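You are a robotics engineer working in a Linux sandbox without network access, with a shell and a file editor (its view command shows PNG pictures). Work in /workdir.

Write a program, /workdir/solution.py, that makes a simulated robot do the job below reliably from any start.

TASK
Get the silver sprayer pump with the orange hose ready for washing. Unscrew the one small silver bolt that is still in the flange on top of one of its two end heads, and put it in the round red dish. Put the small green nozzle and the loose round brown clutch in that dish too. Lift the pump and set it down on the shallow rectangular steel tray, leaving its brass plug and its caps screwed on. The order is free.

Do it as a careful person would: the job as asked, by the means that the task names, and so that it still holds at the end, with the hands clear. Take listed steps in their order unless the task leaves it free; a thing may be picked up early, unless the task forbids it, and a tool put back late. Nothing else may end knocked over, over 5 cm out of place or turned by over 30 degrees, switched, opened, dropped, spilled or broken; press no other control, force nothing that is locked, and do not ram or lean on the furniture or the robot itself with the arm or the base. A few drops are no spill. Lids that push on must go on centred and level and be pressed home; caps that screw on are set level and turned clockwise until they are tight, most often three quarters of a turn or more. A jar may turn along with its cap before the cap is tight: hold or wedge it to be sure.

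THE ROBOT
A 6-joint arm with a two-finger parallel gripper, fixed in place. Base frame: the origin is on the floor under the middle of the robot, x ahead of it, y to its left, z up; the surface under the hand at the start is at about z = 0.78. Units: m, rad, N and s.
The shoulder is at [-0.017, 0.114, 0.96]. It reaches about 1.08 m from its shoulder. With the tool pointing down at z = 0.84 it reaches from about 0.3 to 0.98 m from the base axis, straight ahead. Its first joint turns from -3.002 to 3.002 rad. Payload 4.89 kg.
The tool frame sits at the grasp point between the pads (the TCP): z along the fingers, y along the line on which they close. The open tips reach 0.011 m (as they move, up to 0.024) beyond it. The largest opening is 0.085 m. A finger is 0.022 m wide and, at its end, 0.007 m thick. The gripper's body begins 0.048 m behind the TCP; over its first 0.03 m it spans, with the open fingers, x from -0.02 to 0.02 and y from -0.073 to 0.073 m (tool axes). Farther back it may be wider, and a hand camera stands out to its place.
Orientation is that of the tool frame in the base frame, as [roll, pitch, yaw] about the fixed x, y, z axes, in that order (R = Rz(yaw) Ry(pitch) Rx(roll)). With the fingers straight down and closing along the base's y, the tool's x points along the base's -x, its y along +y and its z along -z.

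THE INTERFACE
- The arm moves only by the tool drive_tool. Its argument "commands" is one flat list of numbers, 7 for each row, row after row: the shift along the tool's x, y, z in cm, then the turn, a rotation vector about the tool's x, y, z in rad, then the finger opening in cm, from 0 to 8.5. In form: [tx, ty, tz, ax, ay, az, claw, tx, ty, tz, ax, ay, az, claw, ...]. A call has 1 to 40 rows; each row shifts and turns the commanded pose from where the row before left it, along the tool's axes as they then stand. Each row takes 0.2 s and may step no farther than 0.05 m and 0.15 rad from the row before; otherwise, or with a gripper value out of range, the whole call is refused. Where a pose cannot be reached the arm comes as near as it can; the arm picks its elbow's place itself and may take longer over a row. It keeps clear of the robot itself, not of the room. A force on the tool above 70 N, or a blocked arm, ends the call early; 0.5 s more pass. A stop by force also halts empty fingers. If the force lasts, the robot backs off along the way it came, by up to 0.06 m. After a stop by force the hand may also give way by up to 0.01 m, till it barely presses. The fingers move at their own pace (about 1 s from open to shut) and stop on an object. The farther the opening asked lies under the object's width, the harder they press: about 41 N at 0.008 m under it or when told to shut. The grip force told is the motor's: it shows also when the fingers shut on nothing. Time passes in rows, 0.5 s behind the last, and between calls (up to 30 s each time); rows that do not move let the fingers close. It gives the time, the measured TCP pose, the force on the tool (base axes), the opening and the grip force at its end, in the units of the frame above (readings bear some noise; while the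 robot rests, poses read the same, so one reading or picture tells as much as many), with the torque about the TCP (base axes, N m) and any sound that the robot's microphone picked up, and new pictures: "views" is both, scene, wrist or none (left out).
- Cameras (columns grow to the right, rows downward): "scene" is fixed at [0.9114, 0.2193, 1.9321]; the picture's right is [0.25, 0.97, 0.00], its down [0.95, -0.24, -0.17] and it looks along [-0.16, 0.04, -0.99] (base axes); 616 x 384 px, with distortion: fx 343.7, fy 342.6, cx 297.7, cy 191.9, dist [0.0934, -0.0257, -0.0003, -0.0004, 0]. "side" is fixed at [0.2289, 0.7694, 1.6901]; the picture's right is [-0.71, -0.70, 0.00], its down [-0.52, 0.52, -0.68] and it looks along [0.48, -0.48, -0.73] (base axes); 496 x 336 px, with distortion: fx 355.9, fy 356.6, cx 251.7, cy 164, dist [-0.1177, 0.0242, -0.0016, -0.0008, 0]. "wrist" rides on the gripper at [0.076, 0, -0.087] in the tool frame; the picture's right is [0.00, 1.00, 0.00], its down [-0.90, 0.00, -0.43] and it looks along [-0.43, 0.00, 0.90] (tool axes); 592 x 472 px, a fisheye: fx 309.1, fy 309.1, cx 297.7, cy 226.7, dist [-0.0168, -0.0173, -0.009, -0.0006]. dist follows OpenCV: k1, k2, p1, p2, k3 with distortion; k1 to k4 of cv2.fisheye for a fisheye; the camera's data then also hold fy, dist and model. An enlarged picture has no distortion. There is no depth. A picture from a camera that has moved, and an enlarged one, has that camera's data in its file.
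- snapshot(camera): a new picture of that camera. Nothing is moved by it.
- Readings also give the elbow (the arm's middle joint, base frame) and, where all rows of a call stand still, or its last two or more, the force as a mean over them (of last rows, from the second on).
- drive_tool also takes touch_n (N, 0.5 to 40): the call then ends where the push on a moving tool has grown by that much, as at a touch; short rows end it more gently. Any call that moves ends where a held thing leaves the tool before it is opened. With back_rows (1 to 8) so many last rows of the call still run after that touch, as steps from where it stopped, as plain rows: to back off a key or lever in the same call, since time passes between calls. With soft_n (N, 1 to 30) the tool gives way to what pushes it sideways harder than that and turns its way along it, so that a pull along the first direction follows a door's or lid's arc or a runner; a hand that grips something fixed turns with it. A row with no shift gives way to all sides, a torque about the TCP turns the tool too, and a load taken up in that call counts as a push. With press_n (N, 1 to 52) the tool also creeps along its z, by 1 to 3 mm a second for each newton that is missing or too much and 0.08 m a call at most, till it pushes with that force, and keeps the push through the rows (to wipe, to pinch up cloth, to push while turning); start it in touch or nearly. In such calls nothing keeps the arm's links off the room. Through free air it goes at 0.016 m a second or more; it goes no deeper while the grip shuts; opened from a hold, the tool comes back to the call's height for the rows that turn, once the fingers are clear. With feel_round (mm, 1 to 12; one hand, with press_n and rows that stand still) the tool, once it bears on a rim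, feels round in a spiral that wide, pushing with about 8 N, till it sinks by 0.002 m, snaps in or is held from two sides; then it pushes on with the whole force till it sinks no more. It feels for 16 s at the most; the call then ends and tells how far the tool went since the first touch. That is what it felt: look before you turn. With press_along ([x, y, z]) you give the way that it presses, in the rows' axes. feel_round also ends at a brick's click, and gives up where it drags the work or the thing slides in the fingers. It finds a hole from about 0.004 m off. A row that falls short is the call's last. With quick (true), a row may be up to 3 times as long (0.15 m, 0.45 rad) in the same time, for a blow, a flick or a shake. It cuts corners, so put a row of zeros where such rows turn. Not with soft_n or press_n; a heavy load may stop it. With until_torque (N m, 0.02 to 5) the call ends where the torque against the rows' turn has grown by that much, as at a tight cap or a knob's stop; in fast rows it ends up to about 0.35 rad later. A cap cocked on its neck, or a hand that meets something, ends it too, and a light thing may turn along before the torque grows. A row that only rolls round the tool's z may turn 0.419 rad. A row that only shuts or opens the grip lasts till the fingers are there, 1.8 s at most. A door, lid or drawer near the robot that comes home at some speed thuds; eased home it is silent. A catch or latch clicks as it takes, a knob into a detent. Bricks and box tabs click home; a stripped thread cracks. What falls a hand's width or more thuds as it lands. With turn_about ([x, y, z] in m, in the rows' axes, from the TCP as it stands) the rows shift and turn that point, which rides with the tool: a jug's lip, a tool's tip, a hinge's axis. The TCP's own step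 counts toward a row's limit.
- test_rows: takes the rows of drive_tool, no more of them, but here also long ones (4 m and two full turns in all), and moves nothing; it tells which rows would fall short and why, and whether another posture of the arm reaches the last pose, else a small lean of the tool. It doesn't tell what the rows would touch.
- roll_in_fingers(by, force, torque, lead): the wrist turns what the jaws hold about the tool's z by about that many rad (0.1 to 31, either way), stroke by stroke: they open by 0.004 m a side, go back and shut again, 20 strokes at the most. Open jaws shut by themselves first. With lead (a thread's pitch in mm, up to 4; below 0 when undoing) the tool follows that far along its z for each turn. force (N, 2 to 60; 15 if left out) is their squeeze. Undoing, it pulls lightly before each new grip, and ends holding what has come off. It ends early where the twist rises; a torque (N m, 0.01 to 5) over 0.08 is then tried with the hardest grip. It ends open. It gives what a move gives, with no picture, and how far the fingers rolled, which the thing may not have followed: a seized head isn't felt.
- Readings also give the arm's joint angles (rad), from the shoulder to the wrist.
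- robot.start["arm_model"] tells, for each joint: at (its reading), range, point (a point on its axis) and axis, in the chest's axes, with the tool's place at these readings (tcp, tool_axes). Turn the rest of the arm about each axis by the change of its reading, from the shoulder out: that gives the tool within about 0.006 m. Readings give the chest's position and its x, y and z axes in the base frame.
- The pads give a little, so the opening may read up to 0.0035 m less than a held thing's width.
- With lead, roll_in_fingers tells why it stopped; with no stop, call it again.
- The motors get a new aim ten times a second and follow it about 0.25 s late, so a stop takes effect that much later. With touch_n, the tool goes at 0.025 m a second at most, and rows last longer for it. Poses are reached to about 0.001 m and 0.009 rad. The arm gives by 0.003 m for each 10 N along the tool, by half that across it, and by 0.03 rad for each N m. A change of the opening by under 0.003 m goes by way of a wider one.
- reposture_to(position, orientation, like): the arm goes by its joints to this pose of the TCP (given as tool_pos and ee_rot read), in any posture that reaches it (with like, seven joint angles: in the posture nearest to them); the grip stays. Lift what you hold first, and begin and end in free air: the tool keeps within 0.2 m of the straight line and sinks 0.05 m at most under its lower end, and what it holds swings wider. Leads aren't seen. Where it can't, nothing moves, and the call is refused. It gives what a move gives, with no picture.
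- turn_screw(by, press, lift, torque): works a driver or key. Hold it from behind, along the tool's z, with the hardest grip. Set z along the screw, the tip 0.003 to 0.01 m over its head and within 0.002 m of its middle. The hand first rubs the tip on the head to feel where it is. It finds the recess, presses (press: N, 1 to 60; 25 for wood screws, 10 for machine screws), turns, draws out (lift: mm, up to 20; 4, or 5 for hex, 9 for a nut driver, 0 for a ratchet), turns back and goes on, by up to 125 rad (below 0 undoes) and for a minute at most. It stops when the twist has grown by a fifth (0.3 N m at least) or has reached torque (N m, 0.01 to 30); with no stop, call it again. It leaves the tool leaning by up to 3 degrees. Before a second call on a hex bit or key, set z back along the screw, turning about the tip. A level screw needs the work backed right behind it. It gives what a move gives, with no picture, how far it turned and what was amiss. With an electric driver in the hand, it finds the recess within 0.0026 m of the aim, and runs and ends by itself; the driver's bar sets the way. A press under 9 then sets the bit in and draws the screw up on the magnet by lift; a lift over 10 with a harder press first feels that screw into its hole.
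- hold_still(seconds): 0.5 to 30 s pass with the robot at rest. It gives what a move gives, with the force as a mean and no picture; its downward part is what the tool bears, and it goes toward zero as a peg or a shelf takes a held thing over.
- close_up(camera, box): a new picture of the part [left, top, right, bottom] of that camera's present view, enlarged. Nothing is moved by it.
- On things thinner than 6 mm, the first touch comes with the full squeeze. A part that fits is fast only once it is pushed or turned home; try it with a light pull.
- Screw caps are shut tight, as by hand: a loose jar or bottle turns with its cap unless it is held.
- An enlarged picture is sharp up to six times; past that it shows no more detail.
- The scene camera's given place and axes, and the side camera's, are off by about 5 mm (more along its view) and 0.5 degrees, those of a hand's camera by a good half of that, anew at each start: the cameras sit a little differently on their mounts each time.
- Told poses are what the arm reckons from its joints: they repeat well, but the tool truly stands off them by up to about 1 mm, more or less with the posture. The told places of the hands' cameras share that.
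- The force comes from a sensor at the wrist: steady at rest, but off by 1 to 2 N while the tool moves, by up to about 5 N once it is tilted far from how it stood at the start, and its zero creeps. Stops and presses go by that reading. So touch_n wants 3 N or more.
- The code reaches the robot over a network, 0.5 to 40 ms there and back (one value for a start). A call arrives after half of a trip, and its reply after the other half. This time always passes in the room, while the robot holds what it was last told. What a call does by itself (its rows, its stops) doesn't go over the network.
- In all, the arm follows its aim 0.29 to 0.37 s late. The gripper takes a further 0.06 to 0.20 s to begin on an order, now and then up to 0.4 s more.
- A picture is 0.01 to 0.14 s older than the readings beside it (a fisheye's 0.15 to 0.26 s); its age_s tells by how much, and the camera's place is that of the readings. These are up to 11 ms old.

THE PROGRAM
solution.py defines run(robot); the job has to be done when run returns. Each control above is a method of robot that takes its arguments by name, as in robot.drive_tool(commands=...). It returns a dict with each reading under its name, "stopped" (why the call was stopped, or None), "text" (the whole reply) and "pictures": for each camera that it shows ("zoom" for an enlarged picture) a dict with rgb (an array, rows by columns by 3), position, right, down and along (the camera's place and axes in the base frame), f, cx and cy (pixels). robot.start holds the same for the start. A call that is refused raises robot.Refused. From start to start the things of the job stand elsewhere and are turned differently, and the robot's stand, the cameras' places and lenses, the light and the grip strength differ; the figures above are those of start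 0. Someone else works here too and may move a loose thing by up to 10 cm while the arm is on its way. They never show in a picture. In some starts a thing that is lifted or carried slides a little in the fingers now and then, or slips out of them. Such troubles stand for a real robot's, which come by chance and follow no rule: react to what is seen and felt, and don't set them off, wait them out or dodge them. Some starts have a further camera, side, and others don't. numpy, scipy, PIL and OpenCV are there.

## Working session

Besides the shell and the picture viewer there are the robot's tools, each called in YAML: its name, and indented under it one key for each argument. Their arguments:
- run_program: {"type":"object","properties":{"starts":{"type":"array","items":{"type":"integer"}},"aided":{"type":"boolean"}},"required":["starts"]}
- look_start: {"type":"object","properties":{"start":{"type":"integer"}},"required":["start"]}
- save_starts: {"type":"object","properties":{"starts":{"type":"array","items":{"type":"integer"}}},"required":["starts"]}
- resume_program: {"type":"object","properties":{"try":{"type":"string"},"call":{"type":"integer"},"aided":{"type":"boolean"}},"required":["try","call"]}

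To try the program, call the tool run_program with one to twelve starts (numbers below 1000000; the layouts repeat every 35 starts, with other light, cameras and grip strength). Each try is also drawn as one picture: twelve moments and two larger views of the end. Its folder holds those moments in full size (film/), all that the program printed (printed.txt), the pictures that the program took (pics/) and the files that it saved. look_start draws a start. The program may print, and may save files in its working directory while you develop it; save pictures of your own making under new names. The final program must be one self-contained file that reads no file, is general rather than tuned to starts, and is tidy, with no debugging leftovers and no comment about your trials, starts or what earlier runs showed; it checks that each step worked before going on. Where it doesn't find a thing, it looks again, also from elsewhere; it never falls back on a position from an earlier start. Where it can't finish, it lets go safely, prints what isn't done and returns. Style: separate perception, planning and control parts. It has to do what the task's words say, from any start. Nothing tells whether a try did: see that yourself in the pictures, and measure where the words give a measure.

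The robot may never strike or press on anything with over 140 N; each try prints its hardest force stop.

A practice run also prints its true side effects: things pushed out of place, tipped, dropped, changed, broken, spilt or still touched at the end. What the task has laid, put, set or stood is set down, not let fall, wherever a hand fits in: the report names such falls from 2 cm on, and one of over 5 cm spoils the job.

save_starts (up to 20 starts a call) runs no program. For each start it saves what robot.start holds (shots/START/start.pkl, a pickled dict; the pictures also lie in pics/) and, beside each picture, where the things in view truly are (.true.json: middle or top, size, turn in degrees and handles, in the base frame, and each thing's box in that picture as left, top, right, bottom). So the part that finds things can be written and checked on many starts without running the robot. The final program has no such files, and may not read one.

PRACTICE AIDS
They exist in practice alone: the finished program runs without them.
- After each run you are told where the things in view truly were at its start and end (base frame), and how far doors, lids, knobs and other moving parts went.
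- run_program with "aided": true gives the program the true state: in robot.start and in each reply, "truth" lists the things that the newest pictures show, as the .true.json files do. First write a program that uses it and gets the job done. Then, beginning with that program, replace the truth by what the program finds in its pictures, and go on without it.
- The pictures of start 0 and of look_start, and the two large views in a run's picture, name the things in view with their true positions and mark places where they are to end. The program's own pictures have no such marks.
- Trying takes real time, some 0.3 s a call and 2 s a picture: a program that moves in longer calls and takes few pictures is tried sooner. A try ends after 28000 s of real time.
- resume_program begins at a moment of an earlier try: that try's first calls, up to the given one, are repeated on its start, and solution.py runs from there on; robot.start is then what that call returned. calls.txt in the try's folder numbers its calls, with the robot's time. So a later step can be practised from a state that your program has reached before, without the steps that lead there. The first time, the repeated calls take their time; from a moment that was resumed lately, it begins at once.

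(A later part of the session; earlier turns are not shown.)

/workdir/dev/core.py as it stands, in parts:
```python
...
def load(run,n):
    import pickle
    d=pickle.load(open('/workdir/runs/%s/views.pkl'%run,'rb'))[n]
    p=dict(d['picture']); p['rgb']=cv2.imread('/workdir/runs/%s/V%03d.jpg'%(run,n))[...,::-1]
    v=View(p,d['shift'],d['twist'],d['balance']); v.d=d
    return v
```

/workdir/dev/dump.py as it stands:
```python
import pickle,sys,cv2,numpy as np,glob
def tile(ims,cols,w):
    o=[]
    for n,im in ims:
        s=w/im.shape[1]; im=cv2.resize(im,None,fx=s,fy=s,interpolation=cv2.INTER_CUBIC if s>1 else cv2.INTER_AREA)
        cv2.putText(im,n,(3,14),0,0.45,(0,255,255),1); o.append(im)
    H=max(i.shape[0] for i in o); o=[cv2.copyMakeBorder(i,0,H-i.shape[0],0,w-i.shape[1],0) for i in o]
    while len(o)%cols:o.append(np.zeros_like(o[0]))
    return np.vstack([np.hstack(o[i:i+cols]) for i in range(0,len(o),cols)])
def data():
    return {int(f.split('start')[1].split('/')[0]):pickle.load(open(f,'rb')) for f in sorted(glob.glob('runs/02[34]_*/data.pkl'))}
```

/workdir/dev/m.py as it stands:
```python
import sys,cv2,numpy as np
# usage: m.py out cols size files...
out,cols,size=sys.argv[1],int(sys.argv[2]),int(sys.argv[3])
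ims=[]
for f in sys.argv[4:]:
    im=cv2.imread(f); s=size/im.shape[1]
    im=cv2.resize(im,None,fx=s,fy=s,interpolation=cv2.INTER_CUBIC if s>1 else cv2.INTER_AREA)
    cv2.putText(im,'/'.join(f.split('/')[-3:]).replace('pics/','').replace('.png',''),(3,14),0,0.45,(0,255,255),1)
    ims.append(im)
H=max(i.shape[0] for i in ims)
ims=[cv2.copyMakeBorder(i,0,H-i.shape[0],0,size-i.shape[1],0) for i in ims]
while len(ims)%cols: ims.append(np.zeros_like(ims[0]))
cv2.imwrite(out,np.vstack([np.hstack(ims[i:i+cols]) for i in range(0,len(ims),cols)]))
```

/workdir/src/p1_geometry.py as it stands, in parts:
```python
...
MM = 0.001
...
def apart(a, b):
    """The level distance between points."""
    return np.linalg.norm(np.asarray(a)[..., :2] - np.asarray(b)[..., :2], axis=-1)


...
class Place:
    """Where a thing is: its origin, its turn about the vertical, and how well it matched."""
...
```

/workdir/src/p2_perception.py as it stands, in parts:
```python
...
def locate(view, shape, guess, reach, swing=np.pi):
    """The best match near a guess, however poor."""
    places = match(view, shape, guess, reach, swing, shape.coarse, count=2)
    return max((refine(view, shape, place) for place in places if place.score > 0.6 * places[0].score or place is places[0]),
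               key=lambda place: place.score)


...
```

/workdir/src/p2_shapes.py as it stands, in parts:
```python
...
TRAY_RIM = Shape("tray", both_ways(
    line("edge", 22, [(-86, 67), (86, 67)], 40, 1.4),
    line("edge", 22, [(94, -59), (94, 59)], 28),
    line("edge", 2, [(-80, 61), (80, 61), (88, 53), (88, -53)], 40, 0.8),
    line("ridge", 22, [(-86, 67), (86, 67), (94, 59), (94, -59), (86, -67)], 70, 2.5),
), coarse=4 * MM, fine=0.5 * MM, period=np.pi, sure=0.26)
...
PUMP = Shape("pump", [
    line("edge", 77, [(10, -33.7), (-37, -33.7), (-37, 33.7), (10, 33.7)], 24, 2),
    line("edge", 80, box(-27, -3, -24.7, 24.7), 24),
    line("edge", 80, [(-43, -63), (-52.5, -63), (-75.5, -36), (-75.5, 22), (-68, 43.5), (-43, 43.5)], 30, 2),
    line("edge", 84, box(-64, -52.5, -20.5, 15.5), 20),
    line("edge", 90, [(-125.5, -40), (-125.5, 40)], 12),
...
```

run_program:
  starts: [1,28,13]
  aided: true

```text
start 1: the program ran to its end; ended at 357 s after 218 calls; force stops 0; side effects: green nozzle was let fall 4 cm into its place; picture: runs/030_start1/film.png
truly, at the start (base frame, m): red tank lid middle [1.081, 0.044, 0.794], turned 96.0 degrees; sprayer pump middle [0.769, 0.475, 0.825], turned -82.0 degrees; steel parts tray middle [0.45, 0.23, 0.791], turned -90.0 degrees; loose clutch middle [0.646, 0.321, 0.785], turned -90.0 degrees; clutch rotor middle [0.425, 0.675, 0.84], turned to -0.0 degrees (shut 0.0, open 360.0); primer bulb middle [0.395, 0.738, 0.873], slid to -0.0 (shut 0.0, open 0.006); stripped engine middle [0.451, 0.697, 0.844], turned -90.0 degrees; choke lever middle [0.437, 0.771, 0.893], turned to 0.0 degrees (shut 0.0, open 60.0); short T-spanner middle [0.544, 0.51, 0.786], turned 18.0 degrees
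truly, at the end (base frame, m): green nozzle middle [0.686, 0.385, 0.784], turned -177.0 degrees; red tank lid middle [1.081, 0.044, 0.794], turned 96.0 degrees; sprayer pump middle [0.445, 0.225, 0.827], turned 0.0 degrees; steel parts tray middle [0.45, 0.228, 0.791], turned -90.0 degrees; loose clutch middle [1.068, 0.06, 0.794], turned -124.0 degrees; drain plug middle [0.445, 0.279, 0.867], turned 0.0 degrees; oil cap middle [0.445, 0.313, 0.829], turned 0.0 degrees; head bolt middle [0.566, 0.282, 0.853], turned 0.0 degrees; grease cup middle [0.351, 0.218, 0.836], turned 180.0 degrees; grease cup middle [0.539, 0.217, 0.835], turned 180.0 degrees; clutch drum middle [0.444, 0.148, 0.829], turned to -0.1 degrees (shut 0.0, open 360.0); short T-spanner middle [0.544, 0.51, 0.786], turned 18.0 degrees; 10 mm spanner middle [0.729, 0.333, 0.783], turned -92.0 degrees; small screwdriver middle [0.595, 0.049, 0.786], turned 162.0 degrees; blue rag middle [0.72, 0.067, 0.793]; clutch rotor middle [0.425, 0.675, 0.84], turned to -0.0 degrees (shut 0.0, open 360.0)
truly, parts that move: clutch rotor turns from 0 (shut) to 360 (open) degrees: -0 at the start, -0 to -0 on the way, -0 at the end; primer bulb slides from 0 (shut) to 6 (open) mm: -0 at the start, -0 to -0 on the way, -0 at the end; choke lever turns from 0 (shut) to 60 (open) degrees: 0 at the start, 0 to 0 on the way, 0 at the end; clutch drum turns from 0 (shut) to 360 (open) degrees: 0 at the start, -0.1 to 0 on the way, -0.1 at the end; starter handle slides from 0 (shut) to 450 (open) mm: -0 at the start, -0 to -0 on the way, -0 at the end
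While trying to pump: the pump does not stand on the floor of the tray.

start 28: the program ran to its end; ended at 915 s after 488 calls; force stops 0; side effects: green nozzle was let fall 4 cm into its place; picture: runs/030_start28/film.png
truly, at the start (base frame, m): green nozzle middle [0.644, 0.31, 0.784], turned -158.0 degrees; red tank lid middle [0.856, 0.164, 0.794], turned 1.0 degrees; sprayer pump middle [0.77, 0.425, 0.825], turned -82.0 degrees; steel parts tray middle [0.45, 0.18, 0.791], turned -90.0 degrees; loose clutch middle [0.646, 0.27, 0.785], turned -90.0 degrees; small screwdriver middle [0.595, -0.001, 0.786], turned 162.0 degrees; blue rag middle [0.72, 0.017, 0.793]; 4.5 mm T-handle hex key middle [0.666, -0.082, 0.785], turned -80.0 degrees; long T-spanner middle [0.702, -0.064, 0.796], turned 16.0 degrees; 3 mm T-handle hex key middle [0.714, -0.098, 0.787], turned -117.0 degrees; 10 mm spanner middle [0.729, 0.282, 0.783], turned -92.0 degrees; stubby screw middle [0.808, 0.167, 0.789], turned -149.0 degrees; head bolt middle [0.817, 0.146, 0.789], turned -16.0 degrees; 4 mm T-handle hex key middle [0.794, -0.059, 0.785], turned -86.0 degrees; grease cup middle [0.775, 0.331, 0.833], turned 98.0 degrees; steel pin middle [0.8, -0.016, 0.789], turned -172.0 degrees
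truly, at the end (base frame, m): green nozzle middle [0.723, 0.257, 0.788], turned 170.0 degrees; red tank lid middle [0.856, 0.164, 0.794], turned 1.0 degrees; sprayer pump middle [0.486, 0.209, 0.842], turned 0.0 degrees; steel parts tray middle [0.451, 0.18, 0.791], turned -90.0 degrees; loose clutch middle [0.852, 0.167, 0.796], turned -116.0 degrees; drain plug middle [0.484, 0.264, 0.881], turned 0.0 degrees; head bolt middle [0.605, 0.268, 0.874], turned 0.0 degrees; grease cup middle [0.58, 0.202, 0.856], turned -180.0 degrees; clutch drum middle [0.486, 0.132, 0.845], turned to -0.0 degrees (shut 0.0, open 360.0); oil cap middle [0.485, 0.297, 0.843], turned 0.0 degrees; grease cup middle [0.392, 0.201, 0.846], turned -180.0 degrees; 10 mm spanner middle [0.728, 0.285, 0.783], turned -92.0 degrees; small screwdriver middle [0.595, -0.001, 0.786], turned 162.0 degrees; short T-spanner middle [0.544, 0.46, 0.786], turned 18.0 degrees; blue rag middle [0.72, 0.017, 0.793]; stubby screw middle [0.808, 0.167, 0.789], turned -149.0 degrees
truly, parts that move: clutch drum turns from 0 (shut) to 360 (open) degrees: 0 at the start, 0 to 0 on the way, -0 at the end; clutch rotor turns from 0 (shut) to 360 (open) degrees: 0 at the start, 0 to 0 on the way, 0 at the end; clutch rotor turns from 0 (shut) to 360 (open) degrees: 0 at the start, 0 to 0 on the way, 0 at the end; choke lever turns from 0 (shut) to 60 (open) degrees: -0 at the start, -0 to -0 on the way, -0 at the end; clutch rotor turns from 0 (shut) to 360 (open) degrees: -0 at the start, -0 to -0 on the way, -0 at the end; choke lever turns from 0 (shut) to 60 (open) degrees: -0 at the start, -0 to -0 on the way, -0 at the end; starter handle slides from 0 (shut) to 450 (open) mm: -0 at the start, -0 to -0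 on the way, -0 at the end; choke lever turns from 0 (shut) to 60 (open) degrees: 0 at the start, 0 to 0 on the way, 0 at the end
While trying to pump: a port of the pump is not where it was expected.
While trying to pump: the pump has met something on its way.
While trying to pump: the pump is nowhere to be seen.
While trying to pump: the pump is nowhere to be seen.
While trying to pump: the pump is nowhere to be seen.
While trying to pump: the pump is nowhere to be seen.
Not done: pump.

start 13: the program ran to its end; ended at 563 s after 336 calls; force stops 0; side effects: none; picture: runs/030_start13/film.png
truly, at the start (base frame, m): green nozzle middle [0.644, 0.31, 0.784], turned -158.0 degrees; red tank lid middle [0.993, -0.018, 0.794], turned 167.0 degrees; sprayer pump middle [0.77, 0.425, 0.825], turned -82.0 degrees; steel parts tray middle [0.45, 0.18, 0.791], turned -90.0 degrees; loose clutch middle [0.646, 0.27, 0.785], turned -90.0 degrees; short T-spanner middle [0.544, 0.46, 0.786], turned 18.0 degrees; stripped engine middle [0.451, 0.647, 0.844], turned -90.0 degrees; clutch rotor middle [0.425, 0.625, 0.84], turned to -0.0 degrees (shut 0.0, open 360.0); clutch drum middle [0.693, 0.414, 0.825], turned to 0.0 degrees (shut 0.0, open 360.0); clutch rotor middle [0.661, 0.585, 0.846], turned to 0.0 degrees (shut 0.0, open 360.0); primer bulb middle [0.395, 0.687, 0.873], slid to -0.0 (shut 0.0, open 0.006); black-hooded engine middle [0.679, 0.636, 0.87], turned -90.0 degrees; choke lever middle [0.437, 0.721, 0.893], turned to 0.0 degrees (shut 0.0, open 60.0); grease cup middle [0.749, 0.517, 0.833], turned 98.0 degrees; grease cup middle [0.775, 0.331, 0.833], turned 98.0 degrees; valve cover middle [0.693, 0.543, 0.787],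 turned -70.0 degrees
truly, at the end (base frame, m): green nozzle middle [0.966, -0.009, 0.788], turned -7.0 degrees; red tank lid middle [0.993, -0.018, 0.794], turned 167.0 degrees; sprayer pump middle [0.454, 0.181, 0.826], turned 0.0 degrees; steel parts tray middle [0.452, 0.179, 0.791], turned -90.0 degrees; loose clutch middle [0.993, -0.024, 0.796], turned -152.0 degrees; drain plug middle [0.455, 0.234, 0.866], turned 0.0 degrees; oil cap middle [0.455, 0.269, 0.83], turned 0.0 degrees; head bolt middle [0.576, 0.237, 0.854], turned 0.0 degrees; grease cup middle [0.36, 0.174, 0.834], turned 180.0 degrees; grease cup middle [0.548, 0.173, 0.834], turned 180.0 degrees; clutch drum middle [0.453, 0.104, 0.826], turned to -0.0 degrees (shut 0.0, open 360.0); short T-spanner middle [0.544, 0.46, 0.786], turned 18.0 degrees; 10 mm spanner middle [0.729, 0.282, 0.783], turned -92.0 degrees; small screwdriver middle [0.595, -0.001, 0.786], turned 162.0 degrees; blue rag middle [0.72, 0.017, 0.793]; clutch rotor middle [0.425, 0.625, 0.84], turned to -0.0 degrees (shut 0.0, open 360.0)
truly, parts that move: clutch rotor turns from 0 (shut) to 360 (open) degrees: -0 at the start, -0 to -0 on the way, -0 at the end; clutch drum turns from 0 (shut) to 360 (open) degrees: 0 at the start, 0 to 0 on the way, -0 at the end; clutch rotor turns from 0 (shut) to 360 (open) degrees: 0 at the start, 0 to 0 on the way, 0 at the end; primer bulb slides from 0 (shut) to 6 (open) mm: -0 at the start, -0 to -0 on the way, -0 at the end; choke lever turns from 0 (shut) to 60 (open) degrees: 0 at the start, 0 to 0 on the way, 0 at the end; clutch rotor turns from 0 (shut) to 360 (open) degrees: 0 at the start, 0 to 0 on the way, -0 at the end
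While trying to pump: a port of the pump is not where it was expected.
While trying to pump: a port of the pump is not where it was expected.
While trying to pump: a port of the pump is not where it was expected.
```

```bash
cd /workdir; for s in 1 13 28; do echo == $s; sed -n '/> set_pump_in_tray/,$p' runs/030_start$s/log.txt | grep "lower_pump\|port\|pump_height ->\|touch ->.*\(-1[0-9]\|-2[0-9]\)\.[0-9]\] .*stopped\|tray P.*0.6 \|0.015 0.2\|! [a-z_]*pump_in\|find ->" | cut -c1-165 | head -${N:-24}; done
```

```text
== 1
 198.8  find -> [V43 P(447.8 229.7 780.0 a90.5 s0.49)] 
 202.8  find -> [V45 P(804.1 481.1 780.0 a8.3 s0.57)] 
 233.3  locate V48 tray P(447.8 229.7 780.0 a90.5 s0.49) 0.13 0.6 -> P(448.3 239.5 780.0 a89.8 s0.33) 
 233.3  > lower_pump  P(804.8 480.5 780.0 a8.1 s0.53) T(782.5 476.8 859.0 y8.0 l0.0) P(448.3 239.5 780.0 a89.8 s0.33)
 241.7   locate V49 pump P(450.0 282.1 820.3 a89.8 s0.53) 0.015 0.2 -> P(450.6 282.7 820.3 a89.8 s0.54) 
 243.6   . #167 rows 26 touch -> [449.3 258.8 868.6] F[ -0.1  -0.3 -20.4] Mz 0.05 w79.2 stopped in row 20: the force on the tool changed by as much as was asked; the
 250.6   . #169 rows 26 touch -> [448.2 263.4 869. ] F[  0.5  -1.  -20.9] Mz 0.04 w79.2 stopped in row 20: the force on the tool changed by as much as was asked; the
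 258.1   . #171 rows 26 touch -> [448.1 253.5 868.5] F[  1.    0.2 -19.2] Mz 0.00 w79.2 stopped in row 20: the force on the tool changed by as much as was asked; the
 265.2   . #173 rows 26 touch -> [448.2 252.9 868.5] F[  1.2   0.  -18.5] Mz 0.01 w79.2 stopped in row 20: the force on the tool changed by as much as was asked; the
 276.3   find -> [V50 P(446.9 275.1 780.0 a90.3 s0.42)] 
 280.6    locate V53 port P(568.0 275.7 780.0 a0.0 s0.00) 0.01 -> P(573.9 275.4 780.0 a0.0 s0.37) 
 280.6    locate V54 port P(325.8 274.5 780.0 a0.0 s0.00) 0.01 -> P(320.8 278.1 780.0 a0.0 s0.40) 
 280.6   pump_height -> 0.01001 
 280.6 ! set_pump_in_tray Trouble('the pump does not stand on the floor of the tray')
 287.6  find -> [V55 P(447.5 275.1 780.0 a89.2 s0.43)] 
 312.1  locate V58 tray P(448.3 239.5 780.0 a89.8 s0.33) 0.13 0.6 -> P(448.8 228.9 780.0 a90.1 s0.40) 
 312.1  > lower_pump  P(451.3 275.1 780.0 a90.2 s0.41) T(449.4 252.6 868.0 y90.2 l0.0) P(448.8 228.9 780.0 a90.1 s0.40)
 320.4   locate V59 pump P(450.2 272.7 812.4 a90.2 s0.41) 0.015 0.2 -> P(452.6 278.1 812.4 a89.7 s0.34) 
 322.9   . #202 rows 26 touch -> [446.1 244.9 866.1] F[  0.9   0.4 -21.2] Mz 0.02 w78.9 stopped in row 21: the force on the tool changed by as much as was asked; the
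 330.3   . #204 rows 26 touch -> [444.8 247.9 866.4] F[  1.   -0.1 -22.1] Mz 0.02 w78.9 stopped in row 21: the force on the tool changed by as much as was asked; the
 337.8   . #206 rows 26 touch -> [444.5 238.3 863.2] F[  1.1   0.5 -20.9] Mz 0.01 w78.9 stopped in row 22: the force on the tool changed by as much as was asked; the
 349.2   find -> [V60 P(444.5 261.6 780.0 a89.8 s0.49)] 
 353.5    locate V63 port P(565.6 261.2 780.0 a0.0 s0.00) 0.01 -> P(565.8 261.5 780.0 a0.0 s0.56) 
 353.5    locate V64 port P(323.4 261.9 780.0 a0.0 s0.00) 0.01 -> P(321.5 262.9 780.0 a0.0 s0.49) 
== 13
 280.4  find -> [V56 P(449.7 179.9 780.0 a-89.4 s0.43)] 
 285.2  find -> [V58 P(805.1 431.2 780.0 a8.4 s0.54)] 
 315.0  locate V61 tray P(449.7 179.9 780.0 a-89.4 s0.43) 0.13 0.6 -> P(450.4 189.9 780.0 a-89.1 s0.34) 
 315.0  > lower_pump  P(804.5 430.6 780.0 a8.3 s0.49) T(781.7 427.0 859.2 y8.2 l0.1) P(450.4 189.9 780.0 a-89.1 s0.34)
 323.6   locate V62 pump P(450.2 232.7 821.3 a90.8 s0.49) 0.015 0.2 -> P(450.8 232.7 821.3 a89.7 s0.52) 
 325.6   . #228 rows 26 touch -> [450.3 209.2 868.2] F[ -0.9   0.  -18.2] Mz 0.03 w79.1 stopped in row 20: the force on the tool changed by as much as was asked; the
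 332.7   . #230 rows 26 touch -> [450.4 213.8 868.5] F[  0.2  -0.5 -20.1] Mz 0.01 w79.1 stopped in row 20: the force on the tool changed by as much as was asked; the
 339.9   . #232 rows 26 touch -> [450.5 204.1 868. ] F[ -0.4  -0.1 -19.8] Mz 0.04 w79.1 stopped in row 20: the force on the tool changed by as much as was asked; the
 347.2   . #234 rows 26 touch -> [449.6 203.7 868. ] F[ -0.3  -0.1 -21.5] Mz 0.04 w79.1 stopped in row 20: the force on the tool changed by as much as was asked; the
 358.4   find -> [V63 P(450.3 226.5 780.0 a91.7 s0.45)] 
 362.8    locate V66 port P(571.3 230.1 780.0 a0.0 s0.00) 0.01 -> P(575.3 233.5 780.0 a0.0 s0.33) 
 362.8   ! pump_height Trouble('a port of the pump is not where it was expected')
 362.8  ! check_pump Trouble('a port of the pump is not where it was expected')
 362.8 ! set_pump_in_tray Trouble('a port of the pump is not where it was expected')
 370.0  find -> [V67 P(448.4 226.5 780.0 a90.8 s0.44)] 
 395.5  locate V70 tray P(450.4 189.9 780.0 a-89.1 s0.34) 0.13 0.6 -> P(451.0 178.7 780.0 a-89.3 s0.38) 
 395.5  > lower_pump  P(452.0 225.9 780.0 a92.0 s0.40) T(451.4 203.0 866.5 y91.9 l0.0) P(451.0 178.7 780.0 a-89.3 s0.38)
 404.1   locate V71 pump P(451.7 221.1 813.6 a90.3 s0.40) 0.015 0.2 -> P(453.3 221.1 813.6 a89.7 s0.39) 
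 406.1   . #262 rows 26 touch -> [449.  198.2 864.7] F[ -0.9  -0.3 -20.9] Mz 0.03 w79.1 stopped in row 22: the force on the tool changed by as much as was asked; the
 417.7   find -> [V72 P(449.1 221.9 780.0 a91.7 s0.45)] 
 422.4    locate V75 port P(570.2 225.5 780.0 a0.0 s0.00) 0.01 -> P(573.8 226.8 780.0 a0.0 s0.35) 
 422.4   ! pump_height Trouble('a port of the pump is not where it was expected')
 422.4  ! check_pump Trouble('a port of the pump is not where it was expected')
 422.4 ! set_pump_in_tray Trouble('a port of the pump is not where it was expected')
== 28
 241.4  find -> [V52 P(450.1 179.3 780.0 a90.1 s0.55)] 
 245.3  find -> [V54 P(805.2 429.8 780.0 a7.8 s0.57)] 
 275.6  locate V57 tray P(450.1 179.3 780.0 a90.1 s0.55) 0.13 0.6 -> P(450.6 190.0 780.0 a90.5 s0.32) 
 275.6  > lower_pump  P(804.5 429.8 780.0 a7.8 s0.53) T(781.5 426.0 858.2 y8.0 l0.1) P(450.6 190.0 780.0 a90.5 s0.32)
 284.1   locate V58 pump P(452.0 234.0 819.5 a90.4 s0.53) 0.015 0.2 -> P(453.2 233.9 819.5 a90.0 s0.45) 
 286.1   . #198 rows 26 touch -> [452.2 210.3 867.4] F[  0.9   0.  -21.2] Mz 0.01 w79.2 stopped in row 19: the force on the tool changed by as much as was asked; the
 292.9   . #200 rows 26 touch -> [449.6 214.8 868.1] F[  1.4   0.  -19.8] Mz 0.00 w79.2 stopped in row 20: the force on the tool changed by as much as was asked; the
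 307.9   . #204 rows 26 touch -> [450.1 208.9 867.3] F[  1.5   0.1 -20.1] Mz -0.01 w79.2 stopped in row 20: the force on the tool changed by as much as was asked; th
 319.1   find -> [V59 P(448.7 231.2 780.0 a91.6 s0.41)] 
 323.9    locate V62 port P(569.7 234.6 780.0 a0.0 s0.00) 0.01 -> P(575.8 236.2 780.0 a0.0 s0.32) 
 323.9   ! pump_height Trouble('a port of the pump is not where it was expected')
 323.9  ! check_pump Trouble('a port of the pump is not where it was expected')
 323.9 ! set_pump_in_tray Trouble('a port of the pump is not where it was expected')
 331.1  find -> [V63 P(449.9 231.3 780.0 a89.7 s0.42)] 
 356.0  locate V66 tray P(450.6 190.0 780.0 a90.5 s0.32) 0.13 0.6 -> P(451.1 197.4 780.0 a90.5 s0.34) 
 356.0  > lower_pump  P(452.8 231.3 780.0 a91.1 s0.40) T(452.0 208.4 866.9 y91.1 l-0.2) P(451.1 197.4 780.0 a90.5 s0.34)
 356.0   . #229 rows 37 touch -> [488.9 222.7 899.7] F[  0.9   0.3 -21.1] Mz -0.03 w78.8 stopped in row 29: the force on the tool changed by as much as was asked; th
 362.8  ! lower_pump Trouble('the pump has met something on its way')
 362.8 ! set_pump_in_tray Trouble('the pump has met something on its way')
 362.8  . #230 rows 24 touch -> [488.8 222.9 881. ] F[  0.5  -0.6 -19.3] Mz -0.01 w78.8 stopped in row 7: the force on the tool changed by as much as was asked; the 
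 497.3 ! set_pump_in_tray Trouble('the pump is nowhere to be seen')
 635.0 ! set_pump_in_tray Trouble('the pump is nowhere to be seen')
 762.0 ! set_pump_in_tray Trouble('the pump is nowhere to be seen')
 905.3 ! set_pump_in_tray Trouble('the pump is nowhere to be seen')
```

```bash
cd /workdir; for s in 1 13 28; do echo == $s; sed '/> set_pump_in_tray/,$d' runs/030_start$s/log.txt | grep "TRUTH\|FAILED\|  find ->\|take ->" | cut -c1-120; done
```

```text
== 1
   7.5  find -> [V0 P(806.6 483.7 780.0 a8.9 s0.48)] 
  34.3  find -> [V12 P(644.6 321.3 780.0 a2.3 s0.74)] 
  45.8  take -> P(645.8 321.7 780.0 a2.8 s0.69) 
  56.5 TRUTH [([0.69, 0.294, 0.785], -130.0, 0)]
  57.7  find -> [V16 P(688.7 293.8 780.0 a-39.9 s0.73)] 
  70.3  take -> P(689.9 293.8 780.0 a-39.0 s0.74) 
  81.4 TRUTH [([0.821, 0.219, 0.785], -120.0, 0)]
  82.6  find -> [V20 P(819.6 219.9 780.0 a-29.4 s0.70)] 
  93.9  take -> P(821.2 219.5 780.0 a-29.4 s0.68) 
 105.0 TRUTH [([0.918, 0.144, 0.785], -140.0, 0)]
 106.2  find -> [V24 P(916.1 144.2 780.0 a-49.6 s0.71)] 
 119.4  take -> P(917.7 144.2 780.0 a-49.1 s0.79) 
 129.9 TRUTH [([0.961, 0.118, 0.785], -106.0, 0)]
 131.1  find -> [V28 P(959.7 119.5 780.0 a-15.2 s0.72)] 
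 143.0  take -> P(961.3 118.7 780.0 a-16.1 s0.69) 
 161.3  find -> [V34 P(642.8 360.1 780.0 a21.6 s0.88)] 
 172.3  take -> P(644.2 360.4 780.0 a21.7 s0.82) 
 182.2 TRUTH [([0.686, 0.385, 0.784], -177.0, 23)]
 185.0  find -> [V39 P(684.1 385.3 780.0 a3.7 s0.86)] 
 185.0 FAILED the hand cannot get at the nozzle
 190.3  find -> [V41 P(684.1 385.2 780.0 a3.7 s0.86)] 
 190.3 FAILED the hand cannot get at the nozzle
== 13
   6.2  find -> [V0 P(804.6 433.2 780.0 a8.0 s0.52)] 
  32.8  find -> [V12 P(646.4 271.3 780.0 a0.9 s0.74)] 
  44.1  take -> P(646.0 270.9 780.0 a0.9 s0.70) 
  55.0 TRUTH [([0.676, 0.247, 0.785], -138.0, 0)]
  56.2  find -> [V16 P(676.4 246.9 780.0 a-48.7 s0.74)] 
  69.0  take -> P(676.4 247.7 780.0 a-48.7 s0.81) 
  80.3 TRUTH [([0.781, 0.159, 0.785], -101.0, 0)]
  81.5  find -> [V20 P(780.5 159.5 780.0 a-11.0 s0.71)] 
  93.2  take -> P(780.5 159.5 780.0 a-9.6 s0.73) 
 104.0 TRUTH [([0.868, 0.084, 0.785], -110.0, 0)]
 105.3  find -> [V24 P(868.7 84.3 780.0 a-19.3 s0.71)] 
 117.3  take -> P(868.7 84.7 780.0 a-19.3 s0.70) 
 127.0 TRUTH [([0.887, 0.076, 0.785], -106.0, 0)]
 128.2  find -> [V28 P(886.6 76.0 780.0 a-16.5 s0.72)] 
 139.8  take -> P(887.0 76.0 780.0 a-16.5 s0.69) 
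 158.3  find -> [V34 P(644.4 310.3 780.0 a21.6 s0.88)] 
 168.6  take -> P(644.4 310.6 780.0 a21.7 s0.83) 
 179.9 TRUTH [([0.68, 0.276, 0.784], 175.0, 23)]
 181.1  find -> [V38 P(680.0 276.1 780.0 a-4.6 s0.89)] 
 192.4  take -> P(680.5 276.6 780.0 a-6.1 s0.84) 
 203.7 TRUTH [([0.844, 0.114, 0.784], -160.0, 113)]
 206.4  find -> [V43 P(843.8 114.2 780.0 a21.0 s0.86)] 
 217.4  take -> P(843.8 114.2 780.0 a21.9 s0.83) 
 228.3 TRUTH [([0.871, 0.094, 0.784], 164.0, 113)]
 229.5  find -> [V47 P(871.4 94.5 780.0 a-16.3 s0.88)] 
 240.7  take -> P(871.7 94.5 780.0 a-16.9 s0.82) 
 251.0 TRUTH [([0.906, 0.068, 0.784], 160.0, 157)]
 252.2  find -> [V51 P(905.6 67.7 780.0 a-18.1 s0.88)] 
 263.5  take -> P(906.1 68.1 780.0 a-21.3 s0.84) 
== 28
   6.5  find -> [V0 P(805.0 430.6 780.0 a7.9 s0.57)] 
  35.8  find -> [V13 P(646.1 270.9 780.0 a2.8 s0.75)] 
  49.0  take -> P(646.1 270.1 780.0 a-0.5 s0.81) 
  59.8 TRUTH [([0.657, 0.264, 0.785], -50.0, 0)]
  61.0  find -> [V17 P(656.1 264.4 780.0 a39.9 s0.71)] 
  72.8  take -> P(655.7 264.0 780.0 a39.9 s0.69) 
  84.0 TRUTH [([0.716, 0.233, 0.79], -95.0, 10)]
  85.2  find -> [V21 P(715.2 233.0 780.0 a-4.6 s0.76)] 
  96.8  take -> P(718.0 232.6 780.0 a-1.8 s0.65) 
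 107.4 TRUTH [([0.708, 0.225, 0.789], -98.0, 8)]
 110.2  find -> [V26 P(708.4 224.5 780.0 a-7.3 s0.69)] 
 121.6  take -> P(709.2 224.9 780.0 a-7.3 s0.61) 
 132.0 TRUTH [([0.735, 0.223, 0.79], -120.0, 10)]
 133.3  find -> [V30 P(735.9 223.6 780.0 a-30.8 s0.65)] 
 146.0  take -> P(736.7 222.0 780.0 a-30.8 s0.66) 
 162.5  find -> [V36 P(644.5 309.9 780.0 a21.6 s0.88)] 
 172.9  take -> P(644.5 309.9 780.0 a21.7 s0.83) 
 183.1 TRUTH [([0.655, 0.261, 0.784], 179.0, 113)]
 184.4  find -> [V40 P(655.1 260.4 780.0 a0.3 s0.88)] 
 195.9  take -> P(655.1 260.4 780.0 a0.5 s0.83) 
 206.1 TRUTH [([0.723, 0.257, 0.788], 170.0, 113)]
 207.3  find -> [V44 P(723.5 256.6 780.0 a-9.9 s0.84)] 
 216.1 FAILED the fingers met something beside the nozzle
 223.4  find -> [V48 P(723.7 256.3 780.0 a-10.0 s0.82)] 
 232.3 FAILED the fingers met something beside the nozzle
```

```bash
cd /workdir; grep "locate V[0-9]* pump" runs/030_start28/log.txt | sed -n '/ 36[0-9]\.\| 37[0-9]\.\| 38[0-9]\./p' | cut -c1-130 | head -8; ls runs/030_start28/film; python3 dev/m.py v/a.png 4 440 runs/030_start13/V0{63,64,65,66}.jpg runs/030_start28/V0{67,68}.jpg runs/029_start17/V06{2,3}.jpg
```

```text
 372.2   locate V67 pump P(488.8 222.8 780.0 a0.0 s0.00) 0.13 -> P(487.4 248.4 780.0 a89.3 s0.30) 
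 372.2   locate V68 pump P(487.4 248.4 780.0 a89.3 s0.30) 0.008 0.3 -> P(498.9 242.9 780.0 a90.3 s0.30) 
 379.3   locate V69 pump P(488.8 222.8 780.0 a0.0 s0.00) 0.13 -> P(481.6 245.4 780.0 a90.3 s0.27) 
 379.3   locate V70 pump P(481.6 245.4 780.0 a90.3 s0.27) 0.008 0.3 -> P(479.2 248.3 780.0 a90.2 s0.28) 
00_0s.png
01_36s.png
02_84s.png
03_156s.png
04_237s.png
05_379s.png
06_512s.png
07_576s.png
08_663s.png
09_745s.png
10_819s.png
11_915s.png
```

View /workdir/v/a.png

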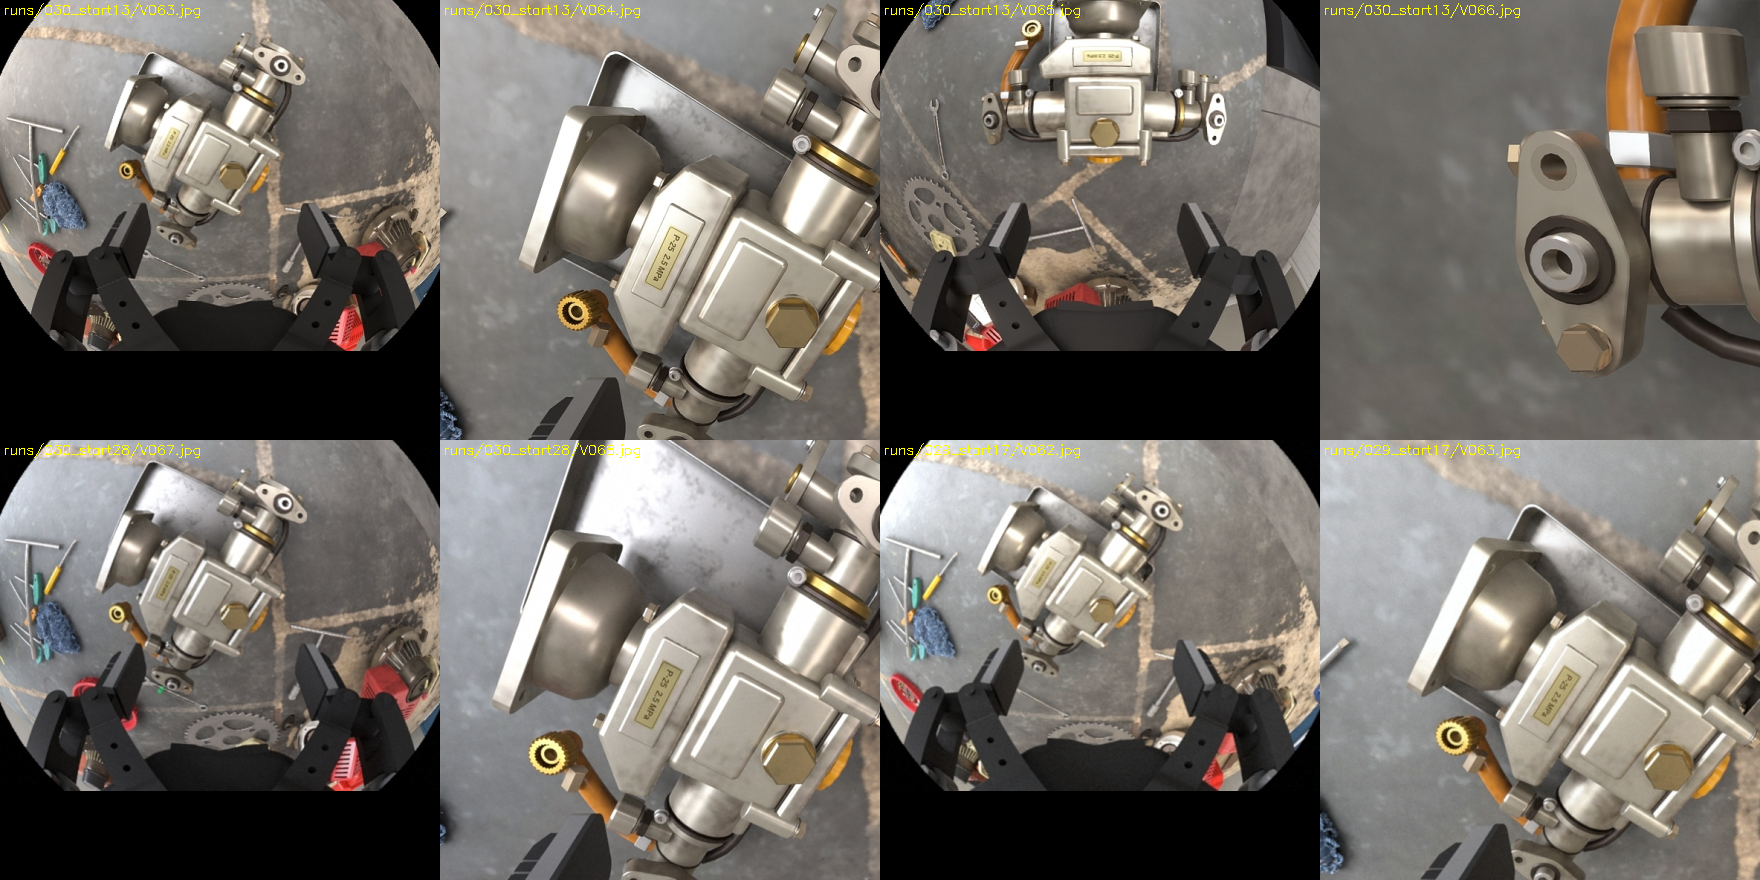

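```bash
cd /workdir; cat > /tmp/a.py <<'E'
exec(open('/workdir/dev/core.py').read())
import time
C=[('029_start17',62,(449,267,90),'tray',(449,230.5)),('029_start20',67,(450,268,90),'tray',(449.5,229.5)),('029_start2',80,(448,266,92),'tilt',(449.6,229)),('030_start13',63,(450,226,91),'rim45',(450,180)),('030_start13',72,(449,222,91),'rim42',(450,180)),('030_start1',50,(447,275,90),'rim45',(448,230)),('030_start28',59,(449,231,91),'rim51',(450,179)),
('030_start28',67,(486,245,90),'+17',(450,179)),('029_start1',84,(777,-291,-57),'bench',(755,-263)),('029_start20',62,(818,399,8),'bench',(780,395)),('029_start20',56,(805,479,8),'start',(768,475))]
for r,n,(x,y,a),tag,t in C:
    w=load(r,n); z=load(r,n+1); o=[]
    for v in (w,z):
        t0=time.time()
        S=[locate(v,PUMP,Place(np.array([x,y,780+h])*MM,np.radians(a)),0.012,0.1).score for h in range(-8,29,4)]
        o.append(' '.join('%2d'%(100*s) for s in S))
    T=Place(np.array([*t,780])*MM,np.radians(a)); p=locate(w,TRAY_RIM,T,0.04,0.2)
    print(tag.ljust(6),o[0],'|',o[1],'| rim %.2f d%.0f'%(p.score,apart(p.pos,T.pos)*1000),'%.1fs'%(time.time()-t0))
E
python3 /tmp/a.py
```

```text
tray   40 46 47 44 38 34 29 27 23 24 | 36 43 50 44 40 38 33 29 27 26 | rim 0.27 d6 6.7s
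tray   41 43 46 41 38 36 29 28 24 26 | 35 43 47 44 38 37 32 28 30 26 | rim 0.27 d6 6.8s
tilt   37 43 52 56 44 39 32 31 29 22 | 38 40 48 49 43 38 32 29 29 24 | rim 0.17 d8 8.0s
rim45  34 40 45 45 46 42 37 32 29 28 | 39 38 44 46 47 40 36 31 31 31 | rim 0.26 d1 7.2s
rim42  35 38 44 49 46 42 34 31 28 26 | 37 39 46 48 47 40 36 32 33 28 | rim 0.24 d3 7.3s
rim45  33 36 42 48 46 39 34 29 30 26 | 35 36 45 45 43 37 35 29 27 30 | rim 0.23 d1 6.7s
rim51  35 41 45 47 43 42 35 32 29 27 | 39 39 43 44 44 38 34 31 33 28 | rim 0.26 d7 7.5s
+17    33 29 29 33 38 45 46 43 42 36 | 26 30 29 31 37 41 46 45 43 39 | rim 0.13 d16 7.4s
bench  45 52 47 43 38 34 31 26 26 24 | 44 49 44 39 39 35 32 29 26 24 | rim 0.10 d6 8.6s
bench  39 48 55 45 37 31 26 25 23 22 | 41 47 55 48 38 31 27 26 23 22 | rim 0.16 d16 7.3s
start  37 45 51 46 36 32 27 27 23 20 | 38 46 51 48 38 31 27 26 23 22 | rim 0.13 d13 8.4s
```

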